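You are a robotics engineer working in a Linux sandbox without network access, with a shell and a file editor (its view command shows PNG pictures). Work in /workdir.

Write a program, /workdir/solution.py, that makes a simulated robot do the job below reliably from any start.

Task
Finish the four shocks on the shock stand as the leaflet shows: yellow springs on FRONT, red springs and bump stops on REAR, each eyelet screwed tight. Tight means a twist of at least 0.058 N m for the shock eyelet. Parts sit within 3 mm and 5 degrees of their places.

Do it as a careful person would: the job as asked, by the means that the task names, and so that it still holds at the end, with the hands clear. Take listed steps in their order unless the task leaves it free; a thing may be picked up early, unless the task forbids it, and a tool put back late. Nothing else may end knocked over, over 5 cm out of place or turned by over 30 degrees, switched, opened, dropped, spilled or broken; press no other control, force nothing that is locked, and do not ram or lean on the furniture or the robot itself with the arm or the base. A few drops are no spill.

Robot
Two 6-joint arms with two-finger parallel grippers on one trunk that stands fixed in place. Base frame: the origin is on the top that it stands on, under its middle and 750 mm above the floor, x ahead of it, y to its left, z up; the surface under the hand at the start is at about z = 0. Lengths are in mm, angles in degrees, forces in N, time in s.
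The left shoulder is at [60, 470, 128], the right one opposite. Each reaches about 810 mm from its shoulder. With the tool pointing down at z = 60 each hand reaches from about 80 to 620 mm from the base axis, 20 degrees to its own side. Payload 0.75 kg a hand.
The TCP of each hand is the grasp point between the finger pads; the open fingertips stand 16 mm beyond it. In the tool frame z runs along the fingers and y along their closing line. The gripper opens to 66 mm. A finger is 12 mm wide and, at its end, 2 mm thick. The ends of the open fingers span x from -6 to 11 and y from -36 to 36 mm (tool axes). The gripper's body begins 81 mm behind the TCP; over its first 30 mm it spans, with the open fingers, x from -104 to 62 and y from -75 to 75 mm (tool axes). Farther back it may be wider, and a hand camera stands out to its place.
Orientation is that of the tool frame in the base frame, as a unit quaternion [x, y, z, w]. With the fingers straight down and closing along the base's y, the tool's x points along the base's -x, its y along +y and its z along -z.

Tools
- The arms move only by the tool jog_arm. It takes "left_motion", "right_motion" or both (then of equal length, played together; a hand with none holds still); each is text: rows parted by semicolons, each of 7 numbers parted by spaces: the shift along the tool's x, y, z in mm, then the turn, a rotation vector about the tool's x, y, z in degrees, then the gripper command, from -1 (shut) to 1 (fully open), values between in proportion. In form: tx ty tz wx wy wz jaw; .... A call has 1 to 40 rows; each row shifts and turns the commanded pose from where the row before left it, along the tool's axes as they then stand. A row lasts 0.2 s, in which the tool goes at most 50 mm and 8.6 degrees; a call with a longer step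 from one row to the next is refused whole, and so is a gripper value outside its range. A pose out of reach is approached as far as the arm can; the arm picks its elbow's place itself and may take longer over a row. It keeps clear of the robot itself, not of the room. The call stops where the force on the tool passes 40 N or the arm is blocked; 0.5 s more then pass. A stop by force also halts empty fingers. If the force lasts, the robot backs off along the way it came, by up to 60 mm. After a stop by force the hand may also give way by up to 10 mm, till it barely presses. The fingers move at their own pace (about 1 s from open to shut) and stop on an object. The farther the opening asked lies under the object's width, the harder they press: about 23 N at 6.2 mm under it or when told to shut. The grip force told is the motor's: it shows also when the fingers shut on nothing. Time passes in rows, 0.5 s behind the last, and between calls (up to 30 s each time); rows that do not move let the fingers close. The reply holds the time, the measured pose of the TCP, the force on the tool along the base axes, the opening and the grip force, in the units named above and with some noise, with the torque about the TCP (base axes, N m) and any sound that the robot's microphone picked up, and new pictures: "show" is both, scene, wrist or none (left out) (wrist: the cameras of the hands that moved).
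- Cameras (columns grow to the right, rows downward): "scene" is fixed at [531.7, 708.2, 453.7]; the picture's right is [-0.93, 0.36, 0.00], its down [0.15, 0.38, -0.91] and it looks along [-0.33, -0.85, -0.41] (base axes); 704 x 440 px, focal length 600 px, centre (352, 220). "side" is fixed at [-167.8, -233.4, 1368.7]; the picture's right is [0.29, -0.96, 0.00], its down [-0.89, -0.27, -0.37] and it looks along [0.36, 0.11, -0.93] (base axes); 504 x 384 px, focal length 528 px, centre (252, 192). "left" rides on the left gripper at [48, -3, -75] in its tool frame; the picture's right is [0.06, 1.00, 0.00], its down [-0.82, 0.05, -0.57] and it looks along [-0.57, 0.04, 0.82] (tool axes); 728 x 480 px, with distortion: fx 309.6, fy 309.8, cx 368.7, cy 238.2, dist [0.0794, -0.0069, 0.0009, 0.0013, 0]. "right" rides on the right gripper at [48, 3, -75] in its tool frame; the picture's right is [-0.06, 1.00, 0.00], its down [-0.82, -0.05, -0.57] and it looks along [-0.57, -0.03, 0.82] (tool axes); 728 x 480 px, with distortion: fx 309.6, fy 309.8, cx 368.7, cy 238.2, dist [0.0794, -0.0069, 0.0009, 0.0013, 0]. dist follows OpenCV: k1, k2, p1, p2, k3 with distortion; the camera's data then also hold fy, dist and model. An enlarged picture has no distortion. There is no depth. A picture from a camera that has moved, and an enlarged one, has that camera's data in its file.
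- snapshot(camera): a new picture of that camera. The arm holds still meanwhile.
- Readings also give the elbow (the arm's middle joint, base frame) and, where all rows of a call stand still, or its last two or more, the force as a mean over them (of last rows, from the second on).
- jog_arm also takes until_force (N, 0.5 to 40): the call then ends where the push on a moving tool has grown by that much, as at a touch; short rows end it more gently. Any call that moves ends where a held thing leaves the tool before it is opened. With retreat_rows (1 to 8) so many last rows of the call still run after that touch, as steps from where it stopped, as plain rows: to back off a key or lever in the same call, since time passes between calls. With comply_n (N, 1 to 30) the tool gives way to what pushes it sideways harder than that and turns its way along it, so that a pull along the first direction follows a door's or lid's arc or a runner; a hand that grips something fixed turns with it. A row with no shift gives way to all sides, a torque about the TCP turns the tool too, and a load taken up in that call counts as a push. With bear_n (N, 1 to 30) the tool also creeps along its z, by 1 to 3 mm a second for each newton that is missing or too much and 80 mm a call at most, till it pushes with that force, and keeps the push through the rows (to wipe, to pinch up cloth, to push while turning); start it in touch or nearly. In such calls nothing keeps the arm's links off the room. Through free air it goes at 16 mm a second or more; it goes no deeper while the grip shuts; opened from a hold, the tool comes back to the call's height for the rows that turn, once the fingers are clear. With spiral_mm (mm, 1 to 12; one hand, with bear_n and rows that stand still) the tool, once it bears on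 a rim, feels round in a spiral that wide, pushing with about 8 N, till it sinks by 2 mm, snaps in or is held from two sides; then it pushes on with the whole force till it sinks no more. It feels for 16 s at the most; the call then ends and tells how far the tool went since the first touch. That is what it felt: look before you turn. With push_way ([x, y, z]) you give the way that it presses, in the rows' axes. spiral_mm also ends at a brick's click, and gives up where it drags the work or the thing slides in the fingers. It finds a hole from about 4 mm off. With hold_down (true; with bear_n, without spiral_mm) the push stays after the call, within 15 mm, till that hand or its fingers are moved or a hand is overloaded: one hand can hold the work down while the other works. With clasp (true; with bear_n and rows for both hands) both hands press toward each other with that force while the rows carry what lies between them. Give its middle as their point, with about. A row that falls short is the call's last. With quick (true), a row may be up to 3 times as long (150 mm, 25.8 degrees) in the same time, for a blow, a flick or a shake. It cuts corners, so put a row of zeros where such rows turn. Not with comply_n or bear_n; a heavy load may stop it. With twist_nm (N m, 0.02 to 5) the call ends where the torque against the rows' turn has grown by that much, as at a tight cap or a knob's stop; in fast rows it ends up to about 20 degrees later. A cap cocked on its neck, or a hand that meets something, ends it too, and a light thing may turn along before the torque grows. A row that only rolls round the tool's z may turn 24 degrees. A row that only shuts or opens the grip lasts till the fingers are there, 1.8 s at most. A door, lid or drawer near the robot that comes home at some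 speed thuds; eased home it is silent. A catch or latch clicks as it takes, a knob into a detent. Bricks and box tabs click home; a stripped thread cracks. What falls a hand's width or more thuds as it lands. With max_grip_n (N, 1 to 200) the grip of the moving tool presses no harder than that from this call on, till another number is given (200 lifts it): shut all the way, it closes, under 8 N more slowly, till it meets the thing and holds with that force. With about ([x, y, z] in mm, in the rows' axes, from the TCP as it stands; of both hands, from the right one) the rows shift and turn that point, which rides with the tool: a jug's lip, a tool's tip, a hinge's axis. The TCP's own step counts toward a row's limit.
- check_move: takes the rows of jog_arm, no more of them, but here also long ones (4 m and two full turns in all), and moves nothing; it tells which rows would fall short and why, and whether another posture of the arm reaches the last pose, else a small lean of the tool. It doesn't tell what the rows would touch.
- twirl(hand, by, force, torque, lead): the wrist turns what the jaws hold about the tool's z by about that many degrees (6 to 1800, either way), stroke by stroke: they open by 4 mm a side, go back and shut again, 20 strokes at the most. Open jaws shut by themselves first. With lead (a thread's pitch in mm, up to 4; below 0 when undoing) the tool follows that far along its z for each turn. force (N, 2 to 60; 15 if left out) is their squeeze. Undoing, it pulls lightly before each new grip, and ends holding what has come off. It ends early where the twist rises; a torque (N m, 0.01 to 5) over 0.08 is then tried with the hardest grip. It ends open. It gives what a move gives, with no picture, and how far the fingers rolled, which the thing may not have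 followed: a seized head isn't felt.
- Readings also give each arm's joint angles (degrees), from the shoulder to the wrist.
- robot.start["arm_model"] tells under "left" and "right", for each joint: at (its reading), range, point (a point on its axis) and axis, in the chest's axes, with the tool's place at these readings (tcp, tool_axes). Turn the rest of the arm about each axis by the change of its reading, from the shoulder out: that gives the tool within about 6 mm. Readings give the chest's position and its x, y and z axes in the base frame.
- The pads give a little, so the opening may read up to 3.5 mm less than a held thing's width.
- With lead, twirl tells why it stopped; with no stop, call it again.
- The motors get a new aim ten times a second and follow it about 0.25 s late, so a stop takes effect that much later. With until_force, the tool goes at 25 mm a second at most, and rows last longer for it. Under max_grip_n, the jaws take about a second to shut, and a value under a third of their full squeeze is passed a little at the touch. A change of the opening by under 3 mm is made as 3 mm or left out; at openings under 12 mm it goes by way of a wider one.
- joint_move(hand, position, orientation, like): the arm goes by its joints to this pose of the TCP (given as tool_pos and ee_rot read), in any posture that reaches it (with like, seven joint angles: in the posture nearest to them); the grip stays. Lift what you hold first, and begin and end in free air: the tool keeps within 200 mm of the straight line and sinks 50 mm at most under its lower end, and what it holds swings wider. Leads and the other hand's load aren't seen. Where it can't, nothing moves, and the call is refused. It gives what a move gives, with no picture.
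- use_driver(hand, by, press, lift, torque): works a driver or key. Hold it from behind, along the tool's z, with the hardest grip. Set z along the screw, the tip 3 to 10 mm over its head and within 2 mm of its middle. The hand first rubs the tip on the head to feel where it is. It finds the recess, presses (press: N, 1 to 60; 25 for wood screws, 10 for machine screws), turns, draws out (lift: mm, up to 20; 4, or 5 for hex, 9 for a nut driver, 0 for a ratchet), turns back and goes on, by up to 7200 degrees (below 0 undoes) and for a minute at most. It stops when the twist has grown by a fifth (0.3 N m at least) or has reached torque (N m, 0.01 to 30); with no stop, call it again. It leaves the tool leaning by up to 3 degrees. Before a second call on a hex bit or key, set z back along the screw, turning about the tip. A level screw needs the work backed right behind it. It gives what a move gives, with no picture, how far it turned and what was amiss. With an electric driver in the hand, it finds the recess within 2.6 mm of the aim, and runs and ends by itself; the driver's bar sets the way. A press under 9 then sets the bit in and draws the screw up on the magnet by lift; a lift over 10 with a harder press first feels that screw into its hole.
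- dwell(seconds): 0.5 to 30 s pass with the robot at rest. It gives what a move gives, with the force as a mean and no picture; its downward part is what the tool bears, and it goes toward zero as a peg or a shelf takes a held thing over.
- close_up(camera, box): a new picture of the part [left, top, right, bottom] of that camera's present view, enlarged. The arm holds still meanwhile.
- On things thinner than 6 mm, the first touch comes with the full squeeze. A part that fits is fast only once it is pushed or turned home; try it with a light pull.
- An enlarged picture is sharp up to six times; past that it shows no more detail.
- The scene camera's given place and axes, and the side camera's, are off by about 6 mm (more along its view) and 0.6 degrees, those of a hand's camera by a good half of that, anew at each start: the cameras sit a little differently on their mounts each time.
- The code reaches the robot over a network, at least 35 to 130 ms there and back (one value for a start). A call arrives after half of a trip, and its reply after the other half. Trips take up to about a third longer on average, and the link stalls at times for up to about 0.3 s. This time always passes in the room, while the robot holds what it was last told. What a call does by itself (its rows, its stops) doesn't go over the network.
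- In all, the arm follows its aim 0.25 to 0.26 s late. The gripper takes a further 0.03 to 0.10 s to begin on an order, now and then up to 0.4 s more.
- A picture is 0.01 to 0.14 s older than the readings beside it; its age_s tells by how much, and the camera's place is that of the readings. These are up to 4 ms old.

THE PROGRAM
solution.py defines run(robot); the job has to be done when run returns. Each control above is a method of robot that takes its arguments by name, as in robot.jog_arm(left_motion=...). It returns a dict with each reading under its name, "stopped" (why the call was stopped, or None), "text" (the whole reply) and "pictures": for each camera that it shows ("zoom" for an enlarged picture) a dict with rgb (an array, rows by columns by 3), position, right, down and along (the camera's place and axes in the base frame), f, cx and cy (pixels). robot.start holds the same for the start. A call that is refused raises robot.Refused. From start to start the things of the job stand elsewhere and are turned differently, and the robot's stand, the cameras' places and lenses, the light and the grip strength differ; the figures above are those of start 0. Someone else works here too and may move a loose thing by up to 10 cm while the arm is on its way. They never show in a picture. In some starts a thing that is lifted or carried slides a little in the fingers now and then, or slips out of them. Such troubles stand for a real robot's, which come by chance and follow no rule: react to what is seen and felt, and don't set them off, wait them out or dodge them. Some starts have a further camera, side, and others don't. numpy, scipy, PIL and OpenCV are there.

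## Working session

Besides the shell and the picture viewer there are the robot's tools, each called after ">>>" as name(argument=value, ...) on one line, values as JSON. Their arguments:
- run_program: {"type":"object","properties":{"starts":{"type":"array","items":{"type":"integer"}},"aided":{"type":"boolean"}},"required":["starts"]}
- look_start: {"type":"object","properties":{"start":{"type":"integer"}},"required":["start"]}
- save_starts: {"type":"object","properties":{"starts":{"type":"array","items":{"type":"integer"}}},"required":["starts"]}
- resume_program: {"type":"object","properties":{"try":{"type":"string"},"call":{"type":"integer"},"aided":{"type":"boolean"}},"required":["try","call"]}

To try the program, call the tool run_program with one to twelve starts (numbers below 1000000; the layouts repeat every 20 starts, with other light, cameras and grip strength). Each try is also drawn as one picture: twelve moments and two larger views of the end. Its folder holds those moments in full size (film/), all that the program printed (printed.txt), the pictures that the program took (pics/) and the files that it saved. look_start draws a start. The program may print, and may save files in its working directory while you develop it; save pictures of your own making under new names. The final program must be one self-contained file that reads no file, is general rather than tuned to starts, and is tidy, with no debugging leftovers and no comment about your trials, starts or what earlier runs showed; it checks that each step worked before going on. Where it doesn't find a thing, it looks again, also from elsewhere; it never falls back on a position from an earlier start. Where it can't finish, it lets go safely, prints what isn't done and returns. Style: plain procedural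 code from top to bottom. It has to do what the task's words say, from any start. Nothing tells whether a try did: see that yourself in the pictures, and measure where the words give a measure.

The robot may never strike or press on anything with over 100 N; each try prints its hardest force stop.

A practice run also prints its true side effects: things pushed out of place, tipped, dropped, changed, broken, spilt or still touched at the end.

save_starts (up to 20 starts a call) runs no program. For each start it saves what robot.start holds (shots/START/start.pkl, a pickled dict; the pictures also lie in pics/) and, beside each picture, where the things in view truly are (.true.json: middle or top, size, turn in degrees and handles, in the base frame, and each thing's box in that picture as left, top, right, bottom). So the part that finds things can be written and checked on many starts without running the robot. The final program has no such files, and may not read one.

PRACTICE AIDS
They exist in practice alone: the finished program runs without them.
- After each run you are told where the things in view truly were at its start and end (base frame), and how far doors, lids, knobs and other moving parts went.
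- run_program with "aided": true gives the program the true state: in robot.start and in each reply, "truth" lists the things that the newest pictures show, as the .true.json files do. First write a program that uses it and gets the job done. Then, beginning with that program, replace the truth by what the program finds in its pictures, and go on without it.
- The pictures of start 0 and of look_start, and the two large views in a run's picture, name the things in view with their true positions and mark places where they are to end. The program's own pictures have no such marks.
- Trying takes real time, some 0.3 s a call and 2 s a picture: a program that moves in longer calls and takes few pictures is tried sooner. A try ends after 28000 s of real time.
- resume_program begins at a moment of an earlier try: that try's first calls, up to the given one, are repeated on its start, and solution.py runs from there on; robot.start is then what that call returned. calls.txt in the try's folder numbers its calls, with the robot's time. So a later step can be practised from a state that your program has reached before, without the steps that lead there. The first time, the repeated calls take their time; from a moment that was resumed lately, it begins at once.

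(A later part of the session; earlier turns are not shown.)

View /workdir/v/a.png

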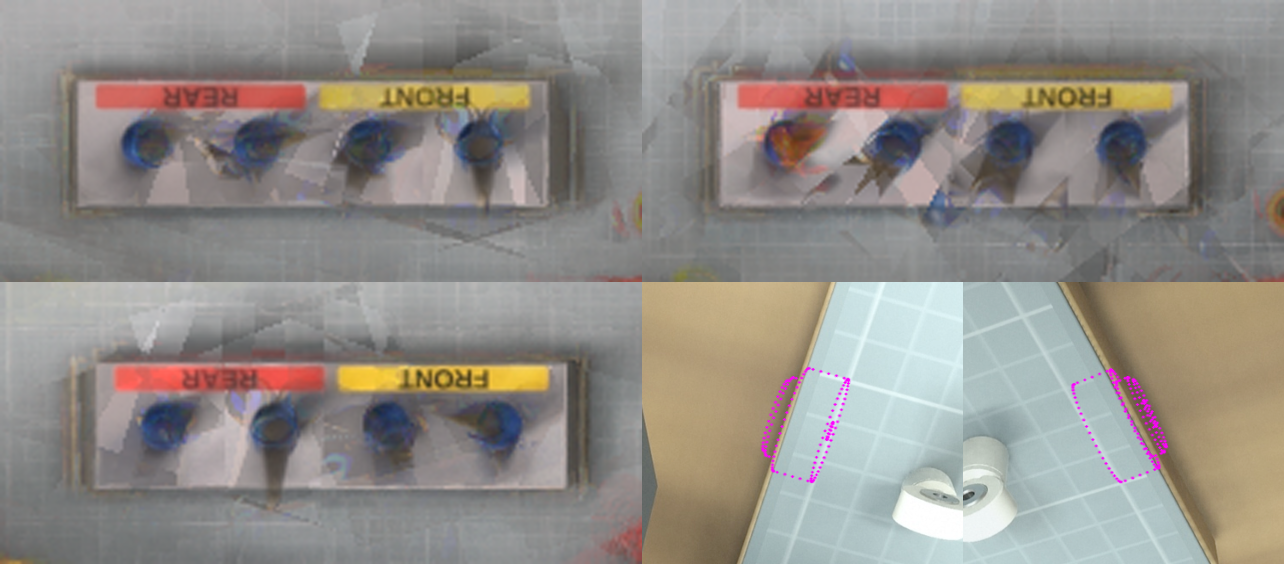

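```bash
cd /workdir && wc -l src/*.py && cat src/p0_head.py src/p1_arm.py
```

```text
  100 src/p0_head.py
  277 src/p1_arm.py
  251 src/p2_grid.py
  163 src/p3_room.py
  217 src/p4_shapes.py
  265 src/p5_survey.py
  204 src/p6_plans.py
  213 src/p7_work.py
   82 src/p8_screw.py
   11 src/p9_run.py
 1783 total
"""Finishes the four shocks on the shock stand.

Lengths are in mm, angles in radians unless a name says otherwise, and poses are 4 x 4 matrices.
The world frame is that of the grid on the cutting mat, which lies close to the base frame.
"""
import cv2
import numpy as np
from scipy.optimize import least_squares
from scipy.spatial.transform import Rotation

DEG = np.pi / 180
HANDS = ("left", "right")
SIDE = {"left": 1, "right": -1}
X, Y, Z = np.eye(3)
HALF_TURN = np.diag([-1.0, 1.0, -1.0, 1.0])

STEPS = ("collar", "bump stop", "short spring", "long spring", "cup", "eyelet")
PARTS_OF = {"FRONT": ("collar", "short spring", "cup", "eyelet"),
            "REAR": ("collar", "bump stop", "long spring", "cup", "eyelet")}
MAT_Z = 16.0
STAND_Z = 34.0

ARM = {}
WORLD = {}


class Trouble(Exception):
    """A step cannot be carried out."""


def note(*a): pass  #D
def keep(*a): pass  #D
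def dump(*a): pass  #D
def state(*a): pass  #D


# ---------------------------------------------------------------- geometry

def rot(vector):
    return cv2.Rodrigues(np.asarray(vector, float))[0]


def rotvec(matrix):
    return Rotation.from_matrix(matrix).as_rotvec()


def pose(rotation, position):
    result = np.eye(4)
    result[:3, :3], result[:3, 3] = rotation, position
    return result


def shift(vector):
    return pose(np.eye(3), vector)


def lifted(frame, height):
    return shift(Z * height) @ frame


def turn_about(point, vector):
    rotation = rot(vector)
    return pose(rotation, point - rotation @ point)


def inverse(frame):
    return pose(frame[:3, :3].T, -frame[:3, :3].T @ frame[:3, 3])


def apply(frame, points):
    return np.asarray(points) @ frame[:3, :3].T + frame[:3, 3]


def unit(vector):
    return vector / np.maximum(np.linalg.norm(vector, axis=-1, keepdims=True), 1e-9)


def wrap(angle, period=2 * np.pi):
    return (angle + period / 2) % period - period / 2


def align(start, end):
    """The shortest rotation that takes one direction to another."""
    axis = np.cross(start, end)
    if np.linalg.norm(axis) < 1e-9:
        return np.eye(3) if start @ end > 0 else rot(unit(np.cross(start, [0.6, 0.8, 0.1])) * np.pi)
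    return rot(unit(axis) * np.arctan2(np.linalg.norm(axis), start @ end))


def downward(yaw, pitch=0.0):
    """A tool orientation with a level closing line. A positive pitch lifts the camera's side."""
    return rot(Z * yaw) @ np.diag([-1.0, 1.0, -1.0]) @ rot(Y * pitch)


def heading(frame):
    return np.arctan2(-frame[0, 1], frame[1, 1])


def tilt_of(frame):
    return np.arccos(np.clip(frame[2, 2], -1, 1))
# ---------------------------------------------------------------- the arms

HAND_TO_TOOL = np.array([[0.0, 0, 1], [0, 1, 0], [-1, 0, 0]])
FRICTION = np.array([0.3, 0.5, 0.4, 0.15, 0.1, 0.3]) * DEG
STICKING = np.array([0.35, 0.3, 0.2, -1, -1, 0.4]) * DEG
SAG = np.array([0.0, 0.9, 0.55, 0.0, 0.15, 0.1]) * DEG
LOWEST_ANGLES = np.array([-73, -112, 13, -150, 15, -157]) * DEG
HIGHEST_ANGLES = np.array([73, 40, 132, 150, 122, 157]) * DEG
CALIBRATION_SPREAD = np.r_[[2.5 * DEG] * 6, [4.0] * 3, [0.4 * DEG] * 3, [6.0, 6.0, 3.0], [0.2 * DEG] * 3]
FULL_GAP = 66.0


def set_up_arms(robot):
    start = robot.start
    for hand in HANDS:
        model = start["arm_model"][hand]
        points = np.array([model["point"][1], model["point"][3], model["point"][5], model["tcp"]])
        ARM[hand] = {"shoulder": points[0] + start["chest position"],
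                     "links": np.linalg.norm(np.diff(points, axis=0), axis=1),
                     "errors": np.zeros(18), "foot": np.eye(4), "sightings": [], "residual": None,
                     "sag": SAG.copy(), "bias": np.zeros(6), "passes": 0, "in step": False,
                     "opening": FULL_GAP, "held": None}
    take_readings(start)
    for hand in HANDS:
        ARM[hand]["aim"] = ARM[hand]["read"]
        ARM[hand]["mount"] = inverse(ARM[hand]["read"]) @ camera_as_read(start["pictures"][hand])


def take_readings(reply):
    for hand in HANDS:
        if hand + "_tool_pos" in reply:
            rotation = Rotation.from_quat(reply[hand + "_ee_rot"]).as_matrix()
            ARM[hand].update(read=pose(rotation, reply[hand + "_tool_pos"]), gap=reply[hand + "_finger_gap"],
                             force=np.array(reply[hand + "_ft_force"]), twist=reply[hand + "_torque"][2])
    return reply


def camera_as_read(picture):
    axes = np.array([picture["right"], picture["down"], picture["along"]]).T
    return pose(Rotation.from_matrix(axes).as_matrix(), picture["position"])


def joints(hand, tool):
    """Pan, lift, elbow bend, forearm roll, wrist pitch and spin for a pose of the tool."""
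    upper, fore, palm = ARM[hand]["links"]
    wrist = tool[:3, 3] - palm * tool[:3, 2] - ARM[hand]["shoulder"]
    pan = np.arctan2(wrist[1], wrist[0])
    bend = np.arccos(min((wrist @ wrist - upper ** 2 - fore ** 2) / (2 * upper * fore), 1.0))
    lift = -np.arctan2(wrist[2], np.hypot(*wrist[:2])) - np.arctan2(fore * np.sin(bend), upper + fore * np.cos(bend))
    rest = (rot(Z * pan) @ rot(Y * (lift + bend))).T @ tool[:3, :3] @ HAND_TO_TOOL.T
    return np.array([pan, lift, bend, np.arctan2(rest[1, 0], -rest[2, 0]),
                     np.arctan2(np.hypot(*rest[0, 1:]), rest[0, 0]), np.arctan2(rest[0, 1], rest[0, 2])])


def linkage(hand, angles):
    """A point on each joint's axis, the axes, and the pose of the tool."""
    upper, fore, palm = ARM[hand]["links"]
    point, rotation, points, axes = ARM[hand]["shoulder"], np.eye(3), [], []
    for axis, angle, length in zip((Z, Y, Y, X, Y, X), angles, (0, upper, fore, 0, 0, palm)):
        points.append(point)
        axes.append(rotation @ axis)
        rotation = rotation @ rot(axis * angle)
        point = point + length * rotation[:, 0]
    return np.array(points), np.array(axes), pose(rotation @ HAND_TO_TOOL, point)


def arm_foot(hand, errors):
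    return shift(errors[12:15]) @ turn_about(ARM[hand]["shoulder"], errors[15:18])


def camera_mount(hand, errors=None):
    errors = ARM[hand]["errors"] if errors is None else errors
    return ARM[hand]["mount"] @ pose(rot(errors[9:12]), errors[6:9])


def with_residual(hand, tool, sign):
    """Near the last picture, adds or takes off what the arm's model could not explain in that picture."""
    if ARM[hand]["residual"] is None:
        return tool
    seen_at, move, turn = ARM[hand]["residual"]
    apart = np.linalg.norm(tool[:3, 3] - seen_at[:3, 3]) + 150 * np.linalg.norm(tool[:3, :3] - seen_at[:3, :3])
    weight = sign * np.exp(-(apart / 120) ** 2)
    return pose(rot(turn * weight) @ tool[:3, :3], tool[:3, 3] + move * weight)


def tool_at(hand, angles):
    """The true pose of the tool when the joints read these angles."""
    arm = ARM[hand]
    return with_residual(hand, arm["foot"] @ linkage(hand, angles + arm["errors"][:6])[2], 1)


def true_tool(hand):
    return tool_at(hand, joints(hand, ARM[hand]["read"]))


def angles_for(hand, tool):
    """What the joints read when the tool truly has this pose."""
    arm = ARM[hand]
    return joints(hand, inverse(arm["foot"]) @ with_residual(hand, tool, -1)) - arm["errors"][:6]


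def reach_margin(hand, tool):
    """The angle that the joint nearest to its limit has left."""
    angles = angles_for(hand, tool)
    return min(np.min(angles - LOWEST_ANGLES), np.min(HIGHEST_ANGLES - angles))


def leaned(hand, tool, pivot=None):
    """The pose, leaned toward the shoulder about a point as far as reaching it requires."""
    pivot = tool[:3, 3] if pivot is None else pivot
    axis = unit(np.cross(pivot - ARM[hand]["shoulder"], Z))
    for lean in np.r_[np.arange(0, 6, 0.25), np.arange(6, 45)] * DEG:
        result = turn_about(pivot, axis * lean) @ tool
        angles = angles_for(hand, result)
        if angles[2] > LOWEST_ANGLES[2] and angles[4] < HIGHEST_ANGLES[4]:
            return result
    return tool


def calibrate(hand, read, camera, covariance):
    """Fits the offsets of joints, camera and foot to all places at which the camera has seen itself."""
    arm = ARM[hand]
    certainty = np.linalg.inv(2 * covariance + np.diag(np.r_[[0.2] * 3, [0.04 * DEG] * 3] ** 2))
    arm["sightings"] = arm["sightings"][:9] + arm["sightings"][9:][-24:] + [(joints(hand, read), camera, certainty)]
    errors = arm["errors"]
    for _ in range(3 if len(arm["sightings"]) < 6 else 1):
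        normal, pull = np.diag(CALIBRATION_SPREAD ** -2), -errors * CALIBRATION_SPREAD ** -2
        foot, mount = arm_foot(hand, errors), camera_mount(hand, errors)
        for angles, seen, weight in arm["sightings"]:
            points, axes, tool = linkage(hand, angles + errors[:6])
            points, expected = apply(foot, points), foot @ tool @ mount
            place, rotation, zero = expected[:3, 3], expected[:3, :3], np.zeros((3, 3))
            slope = np.block([[np.cross(axes, place - points).T, rotation, zero, np.eye(3),
                               np.cross(np.eye(3), place - points[0]).T],
                              [axes.T, zero, rotation, zero, np.eye(3)]])
            miss = np.r_[seen[:3, 3] - place, rotvec(seen[:3, :3] @ rotation.T)]
            if len(arm["sightings"]) > 6:
                weight = weight / np.sqrt(1 + miss @ weight @ miss / 12)
            normal += slope.T @ weight @ slope
            pull += slope.T @ weight @ miss
        errors = errors + np.linalg.solve(normal, pull)
    arm.update(errors=errors, foot=arm_foot(hand, errors), residual=None)
    seen, expected = camera @ inverse(camera_mount(hand)), tool_at(hand, joints(hand, read))
    arm["residual"] = (seen, seen[:3, 3] - expected[:3, 3], rotvec(seen[:3, :3] @ expected[:3, :3].T))


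def jog(hand, rows, rest=1, **options):
    """Plays rows of shifts and turns (in degrees) with the present opening, and then rows of rest."""
    arm = ARM[hand]
    jaw = 2 * arm["opening"] / FULL_GAP - 1
    rows = [[*row, jaw] for row in list(rows) + [np.zeros(6)] * rest]
    for first in range(0, len(rows), 40):
        text = ";".join(" ".join("%.4f" % value for value in row) for row in rows[first:first + 40])
        reply = take_readings(WORLD["robot"].jog_arm(**{hand + "_motion": text}, **options))
        if reply["stopped"] or "out of reach" in reply["text"]:
            arm.update({"aim": arm["read"], "in step": False})
            return reply["stopped"] or "the pose is out of reach"
    return None


def play(hand, path, rest=1, **options):
    """Sends the motors' aim through the given joint angles, one row each."""
    rows = []
    for angles in path:
        aim = linkage(hand, np.r_[angles[:2], max(angles[2], 4 * DEG), angles[3:]])[2]
        step = inverse(ARM[hand]["aim"]) @ aim
        turn = rotvec(step[:3, :3])
        count = int(max(np.linalg.norm(step[:3, 3]) / 48, np.linalg.norm(turn) / (8.4 * DEG))) + 1
        rows += [np.r_[rot(turn * i / count).T @ step[:3, 3], turn / DEG] / count for i in range(count)]
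        ARM[hand]["aim"] = aim
    stop = jog(hand, rows, rest, **options)
    if stop:
        raise Trouble("the %s arm was stopped: %s" % (hand, stop))


def set_opening(hand, opening, **options):
    ARM[hand]["opening"] = opening
    play(hand, [], **options)


def get_in_step(hand):
    """Gives the arm an aim that is exactly known. The hand has to be in free air."""
    aim = linkage(hand, joints(hand, ARM[hand]["read"]) - ARM[hand]["sag"])[2]
    try:
        take_readings(WORLD["robot"].joint_move(hand=hand, position=aim[:3, 3].tolist(),
                                                orientation=Rotation.from_matrix(aim[:3, :3]).as_quat().tolist()))
        ARM[hand].update({"aim": aim, "in step": True})
    except WORLD["robot"].Refused as refusal:
        print("The %s arm goes on from its readings: %s" % (hand, refusal))


def follow(hand, legs, pace=36.0, rest=1):
    """Moves along legs, each a list of joint angles, at up to pace mm a row and easing at their ends."""
    arm = ARM[hand]
    last, path = joints(hand, arm["aim"]), []
    for leg in legs:
        corners = np.array([last] + [angles - arm["sag"] for angles in leg])
        tools = np.array([linkage(hand, angles)[2] for angles in corners])
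        lengths = np.maximum(np.linalg.norm(np.diff(tools[:, :3, 3], axis=0), axis=1) / pace,
                             np.linalg.norm(np.diff(tools[:, :3, :3], axis=0), axis=(1, 2)) / (11 * DEG))
        way = np.r_[0, np.cumsum(lengths + 1e-6)]
        count = int(1.4 * way[-1]) + 1
        shares = np.arange(1, count + 1) / count
        eased = (shares - 0.4 * np.sin(2 * np.pi * shares) / (2 * np.pi)) * way[-1]
        path += list(np.array([np.interp(eased, way, column) for column in corners.T]).T)
        last = corners[-1]
    play(hand, path, rest)
    arm.update(bias=np.zeros(6), passes=0)


def offset_from(hand, goal, tip):
    """How far a point that rides with the tool is from where a pose puts it."""
    return apply(true_tool(hand), tip) - apply(goal, tip)


def hover(hand, goal, tip, tolerance, passes=5):
    """Comes down on a pose in free air, with a run-up in every joint so that friction leaves the same lag each time.

    This is repeated until the tip is near enough, and teaches how the arm lags there.
    """
    arm = ARM[hand]
    angles = angles_for(hand, goal)
    way = angles - angles_for(hand, leaned(hand, lifted(goal, 10), apply(lifted(goal, 10), tip)))
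    signs = np.where(np.abs(way) > 0.3 * DEG, np.sign(way), 1)
    signs[1] = 1
    extra = signs * np.maximum(1.3 * DEG - way * signs, 0)
    for count in range(passes):
        end = angles - arm["sag"] - arm["bias"] + FRICTION * signs
        play(hand, [end - way - extra * share for share in (1, 1, 0.6)]
             + [end - (way + 0.4 * extra) * share for share in (0.8, 0.55, 0.3, 0.1, 0)])
        arm["bias"] = arm["bias"] + (joints(hand, arm["read"]) - angles) / (arm["passes"] + 1.3)
        arm["passes"] = min(arm["passes"] + 1, 2)
        offset = offset_from(hand, goal, tip)
        note("hover", offset)  #D
        if np.hypot(*offset[:2]) < tolerance * (1 + 0.15 * count) and abs(offset[2]) < 3.0:
            return


def nudge(hand, goal, tip, free=True):
    """A short straight move. Joints that would hardly turn stay stuck, and the others make up for them."""
    arm = ARM[hand]
    now = joints(hand, arm["read"])
    points, axes, tool = linkage(hand, now)
    slope = np.r_[np.cross(axes, apply(tool, tip) - points).T, axes.T * 60] * np.c_[[1, 1, 0.6, 1, 1, 1]]
    wanted = angles_for(hand, goal) - now
    moving = np.abs(wanted) > STICKING
    change = np.zeros(6)
    change[moving] = np.linalg.lstsq(slope[:, moving], slope @ wanted, rcond=None)[0]
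    start = now - arm["sag"] - arm["bias"] + FRICTION * np.clip(change / (0.1 * DEG), -1, 1)
    count = int(np.linalg.norm(offset_from(hand, goal, tip)) / 4) + 2
    play(hand, [start + change * (i + 1) / count for i in range(count)])
    if free:
        arm["bias"] = arm["bias"] + 0.3 * (np.abs(change) > 0.15 * DEG) * (joints(hand, arm["read"]) - now - change)
    note("nudge", offset_from(hand, goal, tip), change / DEG, (joints(hand, arm["read"]) - now - change) / DEG, arm["force"], arm["gap"])  #D
    return offset_from(hand, goal, tip)


def slide(hand, goal, tip, free=True):
    """Goes straight up or down to a pose, unless it is held up. Returns how far from it the tip ends."""
    height = offset_from(hand, goal, tip)[2]
    for rise in np.linspace(height, 0, int(abs(height) / 16) + 2)[1:]:
        step = leaned(hand, lifted(goal, rise), apply(lifted(goal, rise), tip))
        if nudge(hand, step, tip, free)[2] * np.sign(height) > 6:
            break
    return offset_from(hand, goal, tip)


def sink(hand, goal, tip, twists=np.zeros(5)):
    """Lowers the tool to a pose's height by the shoulder alone, which keeps it from straying, and twists it meanwhile."""
    arm = ARM[hand]
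    now = joints(hand, arm["read"])
    points, axes, tool = linkage(hand, now)
    turn = -offset_from(hand, goal, tip)[2] / np.cross(axes[1], apply(tool, tip) - points[1])[2]
    play(hand, [now - arm["sag"] - arm["bias"] + [0, FRICTION[1] + turn * (i + 1) / len(twists), 0, 0, 0, twist]
                for i, twist in enumerate(twists)])
    note("sink", offset_from(hand, goal, tip), len(twists), arm["force"], arm["gap"])  #D
    return offset_from(hand, goal, tip)
```

```bash
cd /workdir && cat src/p2_grid.py src/p3_room.py
```

```text
# ---------------------------------------------------------------- pictures, and the camera's place from the mat's grid

def rays(view, pixels):
    """Directions in the camera's frame, with a depth of one."""
    matrix = np.array([[view["f"], 0, view["cx"]], [0, view.get("fy", view["f"]), view["cy"]], [0, 0, 1.0]])
    flat = cv2.undistortPoints(np.asarray(pixels, float).reshape(-1, 1, 2), matrix,
                               np.asarray(view.get("dist", np.zeros(5)), float)).reshape(-1, 2)
    return np.c_[flat, np.ones(len(flat))]


def project(view, points, camera=None):
    camera = view["camera"] if camera is None else camera
    local = (points - camera[:3, 3]) @ camera[:3, :3]
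    depth = np.maximum(local[..., 2], 1e-3)
    x, y = np.clip(local[..., 0] / depth, -2, 2), np.clip(local[..., 1] / depth, -2, 2)
    if "dist" in view:
        k1, k2, p1, p2, k3 = view["dist"]
        r = x * x + y * y
        gain = 1 + r * (k1 + r * (k2 + r * k3))
        x, y = x * gain + 2 * p1 * x * y + p2 * (r + 2 * x * x), y * gain + p1 * (r + 2 * y * y) + 2 * p2 * x * y
    return np.stack([view["f"] * x + view["cx"], view.get("fy", view["f"]) * y + view["cy"]], -1)


def in_picture(view, pixels, border=1):
    height, width = view["rgb"].shape[:2]
    return ((pixels[..., 0] > border) & (pixels[..., 0] < width - 1 - border)
            & (pixels[..., 1] > border) & (pixels[..., 1] < height - 1 - border))


def sample(image, pixels):
    flat = pixels.astype(np.float32).reshape(len(pixels), -1, 2)
    values = cv2.remap(image, flat[..., 0], flat[..., 1], cv2.INTER_LINEAR, borderMode=cv2.BORDER_REPLICATE)
    return values.reshape(pixels.shape[:-1] + image.shape[2:])


def on_level(camera, directions, height):
    directions = directions @ camera[:3, :3].T
    depth = (height - camera[2, 3]) / np.minimum(directions[:, 2], -1e-3)
    return camera[:3, 3] + directions * depth[:, None], depth


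def top_view(view, image, camera, xs, ys, height=MAT_Z):
    points = np.stack(np.broadcast_arrays(xs[:, None], ys[None, :], height), -1).astype(np.float32)
    pixels = project(view, points, camera.astype(np.float32))
    return sample(image, pixels), in_picture(view, pixels)


def peak(values):
    return np.clip(0.5 * (values[0] - values[2]) / np.minimum(values[0] - 2 * values[1] + values[2], -1e-9), -1, 1)


def grid_waves(fine, valid):
    """For patches of a top view that show the grid: their middles and the grid's two wave vectors."""
    size, bins = 56, np.arange(-36, 37) / 256
    transform = np.exp(-2j * np.pi * np.outer(bins, np.arange(size))) * np.hanning(size)
    along, across = np.meshgrid(bins, bins, indexing="ij")
    sector = (along > 0.075) & (along < 0.13) & (np.abs(across) < 0.3 * along)
    band = np.abs(np.hypot(along, across) - 0.1) < 0.04
    middles, waves = [], []
    for i in range(0, len(fine) - size, 24):
        for j in range(0, len(fine) - size, 24):
            if valid[i:i + size, j:j + size].mean() < 0.8:
                continue
            spectrum = np.abs(transform @ fine[i:i + size, j:j + size] @ transform.T)
            found = []
            for power in (spectrum, spectrum.T):
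                a, b = np.unravel_index(np.argmax(power * sector), power.shape)
                if power[a, b] >= max(4 * np.median(power[band]), power[a - 1:a + 2, b - 1:b + 2].max()):
                    found.append([bins[a] + peak(power[a - 1:a + 2, b]) / 256,
                                  bins[b] + peak(power[a, b - 1:b + 2]) / 256])
            if len(found) == 2:
                middles.append([i + 27.5, j + 27.5])
                waves.append([found[0], found[1][::-1]])
    return np.array(middles), np.array(waves)


def rough_grid_fit(view, grey, camera):
    """Finds the camera's attitude and height from the grid's look, and its place within one cell."""
    xs, ys = camera[0, 3] + np.arange(-320, 320.0), camera[1, 3] + np.arange(-320, 320.0)

    def fine_detail():
        image, valid = top_view(view, grey, camera, xs, ys)
        return np.clip(image - cv2.GaussianBlur(image, (0, 0), 3), -0.04, 0.04) * valid, valid

    for _ in range(2):
        middles, waves = grid_waves(*fine_detail())
        if len(middles) < 4:
            return None
        offsets = np.c_[middles - 320, np.full(len(middles), MAT_Z - camera[2, 3])]

        def misfit(change):
            def moved(points):
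                turned = points @ rot(change[:3]).T
                return turned[:, :2] / turned[:, 2:] * points[:, 2:] * (1 + change[3])
            slopes = np.stack([moved(offsets + axis) - moved(offsets) for axis in (X, Y)], 2)
            return np.r_[(slopes - 10 * waves).ravel(), 0.02 * change]

        change = np.zeros(4)
        for scale in (0.02, 0.007):
            change = least_squares(misfit, change, loss="cauchy", f_scale=scale).x
        good = np.abs(misfit(change)[:-4].reshape(-1, 4)).max(1) < 0.04
        if good.sum() < 3:
            return None
        directions = offsets[good] @ camera[:3, :3]
        camera = pose(rot(change[:3]) @ camera[:3, :3], camera[:3, 3] + Z * (camera[2, 3] - MAT_Z) * change[3])
    patches = on_level(camera, directions, MAT_Z)[0]
    middle = patches[np.argmin(np.linalg.norm(patches - patches.mean(0), axis=1))]
    weight = sum(np.outer(np.exp(-(xs - x) ** 2 / 400), np.exp(-(ys - y) ** 2 / 400))
                 * np.exp(-((x - middle[0]) ** 2 + (y - middle[1]) ** 2) / 2e4) for x, y, _ in patches)
    fine = fine_detail()[0] * weight
    phases = np.angle([fine.sum(1) @ np.exp(0.2j * np.pi * xs), fine.sum(0) @ np.exp(0.2j * np.pi * ys)])
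    return shift(np.r_[-phases / (0.2 * np.pi), 0]) @ camera


def grid_line_points(view, grey, camera):
    """The brightest line across each side of each cell: ray, axis, strength and cell."""
    half = int(np.clip((camera[2, 3] - MAT_Z) * 1.6, 200, 330) // 10)
    corner = np.round(camera[:2, 3] / 10) * 10 - half * 10
    steps = np.arange(40 * half + 20) * 0.5 - 5
    image, valid = top_view(view, grey, camera, corner[0] + steps, corner[1] + steps)
    found = []
    for axis, (values, seen) in enumerate(((image, valid), (image.T, valid.T))):
        values = values[:, 10:-10].reshape(len(steps), 2 * half, 20)[:, :, 3:18].mean(2)
        values = cv2.GaussianBlur(values, (1, 0), sigmaX=0.01, sigmaY=1.4)
        seen = seen[:, 10:-10].reshape(2 * half + 1, 20, 2 * half, 20).all((1, 3))
        ridge = 2 * values - np.roll(values, 2, 0) - np.roll(values, -2, 0)
        ridge, values = (a.reshape(2 * half + 1, 20, 2 * half).transpose(0, 2, 1) for a in (ridge, values))
        best = ridge[..., 2:19].argmax(2) + 2
        around = [np.take_along_axis(ridge, (best + k)[..., None], 2)[..., 0] for k in (-1, 0, 1)]
        strength = around[1]
        good = (seen & (strength > 0.004) & (strength < 0.25) & (np.ptp(values, axis=2) < 0.04 + 3 * strength)
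                & (np.abs(values[..., -1] - values[..., 0]) < 0.06 + strength))
        line, cell = np.nonzero(good)
        rows = np.zeros((len(line), 7))
        rows[:, axis] = corner[axis] + line * 10 + ((best + peak(around))[good] - 10) * 0.5
        rows[:, 1 - axis] = corner[1 - axis] + cell * 10 + 5
        rows[:, 2], rows[:, 3], rows[:, 4] = MAT_Z, axis, strength[good]
        rows[:, 5 + axis], rows[:, 6 - axis] = line, cell
        found.append(rows)
    found = np.vstack(found)
    local = apply(inverse(camera), found[:, :3])
    return local / local[:, 2:], found[:, 3].astype(int), found[:, 4], found[:, 5:].astype(int)


def fine_grid_fit(view, grey, camera, trust):
    """Moves the camera until the lines seen lie on the grid. trust is how far off it may be, in mm."""
    start = camera
    prior = np.diag(np.r_[[trust] * 3, [trust / 250] * 3] ** -2)
    for scales in ((1.5, 1, 0.7), (0.7, 0.5, 0.35), (0.35, 0.3))[trust < 2:]:
        directions, axis, strength, cell = grid_line_points(view, grey, camera)
        if len(axis) < 60:
            return None
        each = np.arange(len(axis))
        for scale in scales:
            points, depth = on_level(camera, directions, MAT_Z)
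            offsets = points - camera[:3, 3]
            miss = wrap(points[each, axis], 10)
            slope = np.eye(3)[axis]
            slope[:, 2] = -offsets[each, axis] / offsets[:, 2]
            pixel = np.maximum(np.linalg.norm(slope, axis=1) * depth / view["f"], 0.4)
            hit = (1 + (miss / (scale * np.maximum(1, pixel))) ** 2) ** -2 * (pixel < 2.2)
            hits = np.zeros((2, *cell.max(0) + 2), np.float32)
            hits[axis, cell[:, 0], cell[:, 1]] = hit
            support = np.sqrt(np.abs(cv2.blur(hits[0], (3, 3)) * cv2.blur(hits[1], (3, 3))))[cell[:, 0], cell[:, 1]]
            weight = hit * (support / (0.3 * pixel)) ** 2
            slope = np.c_[slope, np.cross(offsets, slope)]
            drift = np.r_[camera[:3, 3] - start[:3, 3], rotvec(camera[:3, :3] @ start[:3, :3].T)]
            normal = slope.T * weight @ slope + prior
            change = -np.linalg.solve(normal, slope.T * weight @ miss + prior @ drift)
            camera = pose(rot(change[3:]) @ camera[:3, :3], camera[:3, 3] + change[:3])
    good = (hit > 0.3) & (support > 0.45)
    if good.sum() < 40:
        return None
    return {"camera": camera, "points": points[good], "axis": axis[good], "strength": strength[good],
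            "covariance": np.linalg.inv(normal)}


def bold_phase(fit):
    """Where the bold lines lie within their period of 50 mm, along x and y."""
    phases = []
    for axis in (0, 1):
        mine = fit["axis"] == axis
        number = np.round(fit["points"][mine, axis] / 10).astype(int) % 5
        phases.append(10.0 * np.argmax([np.median(fit["strength"][mine][number == k]) if (number == k).sum() > 3
                                        else 0 for k in range(5)]))
    return np.array(phases)


def first_grid_fit(view, grey, expected):
    """A fit for an arm that is not yet calibrated. The bold lines tell which cell is which."""
    rough = rough_grid_fit(view, grey, expected)
    fit = None if rough is None else fine_grid_fit(view, grey, rough, 20.0)
    if fit is None or len(fit["points"]) < 200:
        return None
    moved = fit["camera"][:2, 3] - expected[:2, 3]
    bold = WORLD.setdefault("bold", bold_phase(fit) - np.round(moved / 10) * 10)
    move = np.r_[wrap(moved + bold - bold_phase(fit), 50) - moved, 0]
    return dict(fit, camera=shift(move) @ fit["camera"], points=fit["points"] + move)


def locate(view):
    """Gives a view its camera's true pose, from the grid where it shows, which also calibrates the arm."""
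    hand = view["hand"]
    read, count = camera_as_read(view) @ inverse(ARM[hand]["mount"]), len(ARM[hand]["sightings"])
    expected = tool_at(hand, joints(hand, read)) @ camera_mount(hand)
    grey = np.log(view["rgb"].astype(np.float32).mean(2) + 25)
    fit = first_grid_fit(view, grey, expected) if count < 6 else fine_grid_fit(view, grey, expected, 1.0)
    if fit is None and count >= 3:
        fit = fine_grid_fit(view, grey, expected, 2.5)
    if fit is None:
        view.update(camera=expected, mat=np.zeros((0, 3)))
    else:
        view.update(camera=fit["camera"], mat=fit["points"])
        calibrate(hand, read, fit["camera"], fit["covariance"])
    return view


def as_view(picture, hand):
    return dict(picture, cx=picture["cx"] - 0.5, cy=picture["cy"] - 0.5, hand=hand, gap=ARM[hand]["gap"])


def look(hand):
    return locate(as_view(WORLD["robot"].snapshot(camera=hand)["pictures"][hand], hand))


def tool_in(view):
    return view["camera"] @ inverse(camera_mount(view["hand"]))


def enlarge(view, centre, size):
    """An enlarged picture of a ball of space, taken while the arm still stands where it took the view."""
    u, v = project(view, np.asarray(centre, float))
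    half = np.clip(0.55 * size * view["f"] / np.linalg.norm(centre - view["camera"][:3, 3]), 40, 230)
    height, width = view["rgb"].shape[:2]
    u, v = np.clip(u, 1.5 * half, width - 1.5 * half), np.clip(v, half, height - half)
    box = [int(u - 1.5 * half), int(v - half), int(u + 1.5 * half), int(v + half)]
    zoom = as_view(WORLD["robot"].close_up(camera=view["hand"], box=box)["pictures"]["zoom"], view["hand"])
    return dict(zoom, camera=view["camera"] @ inverse(camera_as_read(view)) @ camera_as_read(zoom))


def behind_fingers(view, points):
    mount = camera_mount(view["hand"])
    eye, ends = mount[:3, 3], apply(mount @ inverse(view["camera"]), points)
    hidden = np.zeros(points.shape[:-1], bool)
    for side in (-1, 1):
        normals = np.array([[0, 0, 1], [0, -side, 0], [0, side, 0.21], [1, 0, 0.23], [-1, 0, 0.29]])
        limits = np.array([17, 1 - view["gap"] / 2, 6.5 + view["gap"] / 2, 12.5, 8.5])
        rates = (ends - eye) @ normals.T
        shares = (limits - normals @ eye) / np.where(rates == 0, 1e-9, rates)
        hidden |= np.where(rates < 0, shares, 0).max(-1) < np.where(rates >= 0, shares, 1).min(-1)
    return hidden
# ---------------------------------------------------------------- obstacles and ways round them

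PAD = np.array([2.5, 0.0, 16.0])
TRAVEL_HEIGHT = 108.0


def hand_points(opening):
    """Points on the skin of the fingers and of the gripper's body, in the tool's frame."""
    points = []
    for back in (0, 3, 6, 9, 12, 16, 20, 24, 28, 33, 38, 44, 50, 57, 64, 71, 78, 86):
        for across in (-1, 0, 1):
            for out in (0, 2 + 0.21 * back):
                points += [[PAD[0] + across * (5.3 + 0.26 * back), side * (opening / 2 + out), PAD[2] - back]
                           for side in (-1, 1)]
    for left, right, half, low, high in ((-38, 28, 75, -78, -125), (28, 62, 10, -75, -97), (-112, -40, 32, -90, -142)):
        xs, ys = (np.linspace(a, b, int((b - a) / 8) + 2) for a, b in ((left, right), (-half, half)))
        points += [[x, y, low] for x in xs for y in ys]
        points += [[x, y, z] for x in (left, right) for y in ys[::3] for z in ((low + high) / 2, high)]
    points += [[40 * np.cos(angle), 40 * np.sin(angle), z] for angle in np.arange(8) * np.pi / 4 for z in (-160, -215)]
    return np.array(points)


def part_points(part):
    """Points round a part, in the frame in which its pose is given."""
    shape = SHAPES[part["kind"]]
    angles = np.arange(12) * np.pi / 6
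    ring = np.c_[np.cos(angles), np.sin(angles), np.zeros(12)] * shape["radius"]
    levels = np.linspace(-0.5, 0.5, int(shape["height"] / 15) + 2) * shape["height"]
    return apply(part["pose"], np.vstack([ring + Z * level for level in levels]))


def carried_points(hand):
    arm = ARM[hand]
    if arm["held"] is None:
        return hand_points(arm["opening"])
    return np.vstack([hand_points(arm["gap"]), part_points(arm["held"])])


def obstacles(leave_out=()):
    """Upright cylinders (x, y, radius, top) round the loose things and the shocks."""
    rows = [[0.0, 0.0, 50.0, 900.0]] + [[*ARM[hand]["shoulder"][:2], 110.0, 170.0] for hand in HANDS]
    rows += WORLD["lumps"]
    for part in WORLD["parts"]:
        if not any(part is other for other in leave_out):
            points = part_points(part)
            radius = np.linalg.norm(points[:, :2] - part["pose"][:2, 3], axis=1).max()
            rows.append([*part["pose"][:2, 3], radius, points[:, 2].max()])
    for shock in WORLD["shocks"]:
        if not any(shock is other for other in leave_out):
            rows += [[*shock["foot"][:2], radius, top] for radius, top in shock_outline(shock)]
    return np.array(rows)


def beyond_box(points, box):
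    """How far points lie outside a box (lower and upper corner) as seen from above; negative inside."""
    outside = np.maximum(box[0] - points[..., :2], points[..., :2] - box[1])
    return np.linalg.norm(np.maximum(outside, 0), axis=-1) + np.minimum(outside.max(-1), 0)


def apart(beside, above):
    return np.hypot(np.maximum(beside, 0), np.maximum(above, 0)) + np.minimum(np.maximum(beside, above), 0)


def clearance(points, cylinders):
    """The distance from each point to the nearest thing that stands on the table or the board."""
    low, high = points[:, :2].min(0), points[:, :2].max(0)
    near = cylinders[beyond_box(cylinders, (low, high)) < cylinders[:, 2] + 30]
    result = np.full(len(points), 30.0)
    if len(near):
        beside = np.linalg.norm(points[:, None, :2] - near[:, :2], axis=2) - near[:, 2]
        result = np.minimum(result, apart(beside, points[:, 2:] - near[:, 3]).min(1))
    return np.minimum(result, apart(beyond_box(points, WORLD["stand"]), points[:, 2] - STAND_Z))


def headroom(points):
    """The distance from each point to the table or the board."""
    return np.minimum(points[:, 2], apart(beyond_box(points, WORLD["board"]), points[:, 2] - MAT_Z))


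def outreach(points):
    """How deep points go into the space of the leaflet, which leans back, or of what stands beside the board."""
    foot, right, left = WORLD["leaflet"]
    x, y, z = points.T
    ahead = np.minimum(x - foot + 10 - 0.55 * z, np.minimum(y - right, left - y) + 20)
    aside = np.maximum(y - WORLD["board"][1][1], WORLD["board"][0][1] - y) - 70
    return max(0.0, 2 * ahead.max(), np.minimum(aside, 125 - z).max())


def column(hand, tool, height):
    """The joint angles along the vertical from a pose up to a height above it."""
    return [angles_for(hand, leaned(hand, lifted(tool, rise)) if rise else tool)
            for rise in np.linspace(0, height, int(height / 12) + 2)]


def plan_travel(hand, goal):
    """Legs straight up, across by the joints, and straight down, which keep clear of everything."""
    start, points, cylinders = true_tool(hand), carried_points(hand), obstacles()
    lowest = [apply(tool, points)[:, 2].min() for tool in (start, goal)]
    best = None
    for level in TRAVEL_HEIGHT + np.array([8, 40, 60, 75, 90, 110, 135]):
        up, down = (column(hand, tool, max(level - low, 0)) for tool, low in zip((start, goal), lowest))
        across = np.linspace(up[-1], down[-1], int(np.abs(up[-1] - down[-1]) @ [14, 14, 10, 6, 6, 3]) + 2)
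        clouds = [apply(tool_at(hand, angles), points) for angles in across]
        room = min(min(clearance(cloud, cylinders).min(), cloud[:, 2].min() - TRAVEL_HEIGHT + 20) for cloud in clouds)
        room -= max(outreach(cloud) for cloud in clouds) / 5
        if best is None or room > best[0] + 1:
            best = room, [leg for leg in (up, across, down[::-1]) if np.ptp(leg, axis=0).max() > 1e-4]
        if room >= 15:
            break
    if best[0] < 2:
        raise Trouble("the %s hand has no free way" % hand)
    return best[1]


def travel(hand, goal, rest=1):
    if not ARM[hand]["in step"]:
        tool = true_tool(hand)
        lowest = apply(tool, carried_points(hand))[:, 2].min()
        follow(hand, [column(hand, tool, max(TRAVEL_HEIGHT + 70 - lowest, 0))])
        get_in_step(hand)
    if WORLD["working"] not in (None, hand):
        park(WORLD["working"])
    WORLD["working"] = hand
    follow(hand, plan_travel(hand, goal), rest=rest)


def park(hand):
    travel(hand, pose(downward(-SIDE[hand] * 30 * DEG), [230, SIDE[hand] * 370, 260]))
    WORLD["working"] = None


def sight_pose(hand, point, yaw, pitch, distance):
    """The pose of the tool from which its camera has a point ahead, above the fingers."""
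    camera = pose(downward(yaw, pitch), [0, 0, 0]) @ camera_mount(hand)
    return pose(downward(yaw, pitch), point - apply(camera, unit(np.array([0, -0.12, 1])) * distance))


def look_at(hand, point, size, slant, earlier=(), leave_out=()):
    """An enlarged picture of a place, slanted so far from above and from another side than the earlier views."""
    now, points = joints(hand, ARM[hand]["read"]), carried_points(hand)
    cylinders, screens = obstacles(), obstacles(leave_out)
    choices = []
    for yaw in np.arange(18) * 20 * DEG:
        for pitch in 28 * DEG - slant + np.array([0, -10, 10]) * DEG:
            for distance in (190, 230, 270, 310):
                tool = sight_pose(hand, point, yaw, pitch, distance)
                if reach_margin(hand, tool) < 3 * DEG:
                    continue
                cloud = apply(tool, points)
                if cloud[:, 2].min() < TRAVEL_HEIGHT + 10 or clearance(cloud, cylinders).min() < 20:
                    continue
                way = unit((tool @ camera_mount(hand))[:3, 3] - point)
                sight = clearance(point + np.outer(np.arange(20, 160, 7), way), screens).min()
                turns = [np.arccos(min(way @ unit(view["camera"][:3, 3] - point), 1)) for view in earlier]
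                cost = (np.abs(angles_for(hand, tool) - now) @ [1, 1, 1, 0.5, 0.5, 0.5] + distance / 150
                        + 3 * abs(np.arccos(way[2]) - slant) + outreach(cloud) / 10 + 0.3 * max(0, 14 - sight)
                        + 8 * sum(max(0, 45 * DEG - turn) for turn in turns))
                choices.append((cost, tool))
                break
    if not choices:
        raise Trouble("the %s hand cannot look at that place" % hand)
    travel(hand, min(choices, key=lambda choice: choice[0])[1], rest=3)
    return enlarge(look(hand), point, size)
```

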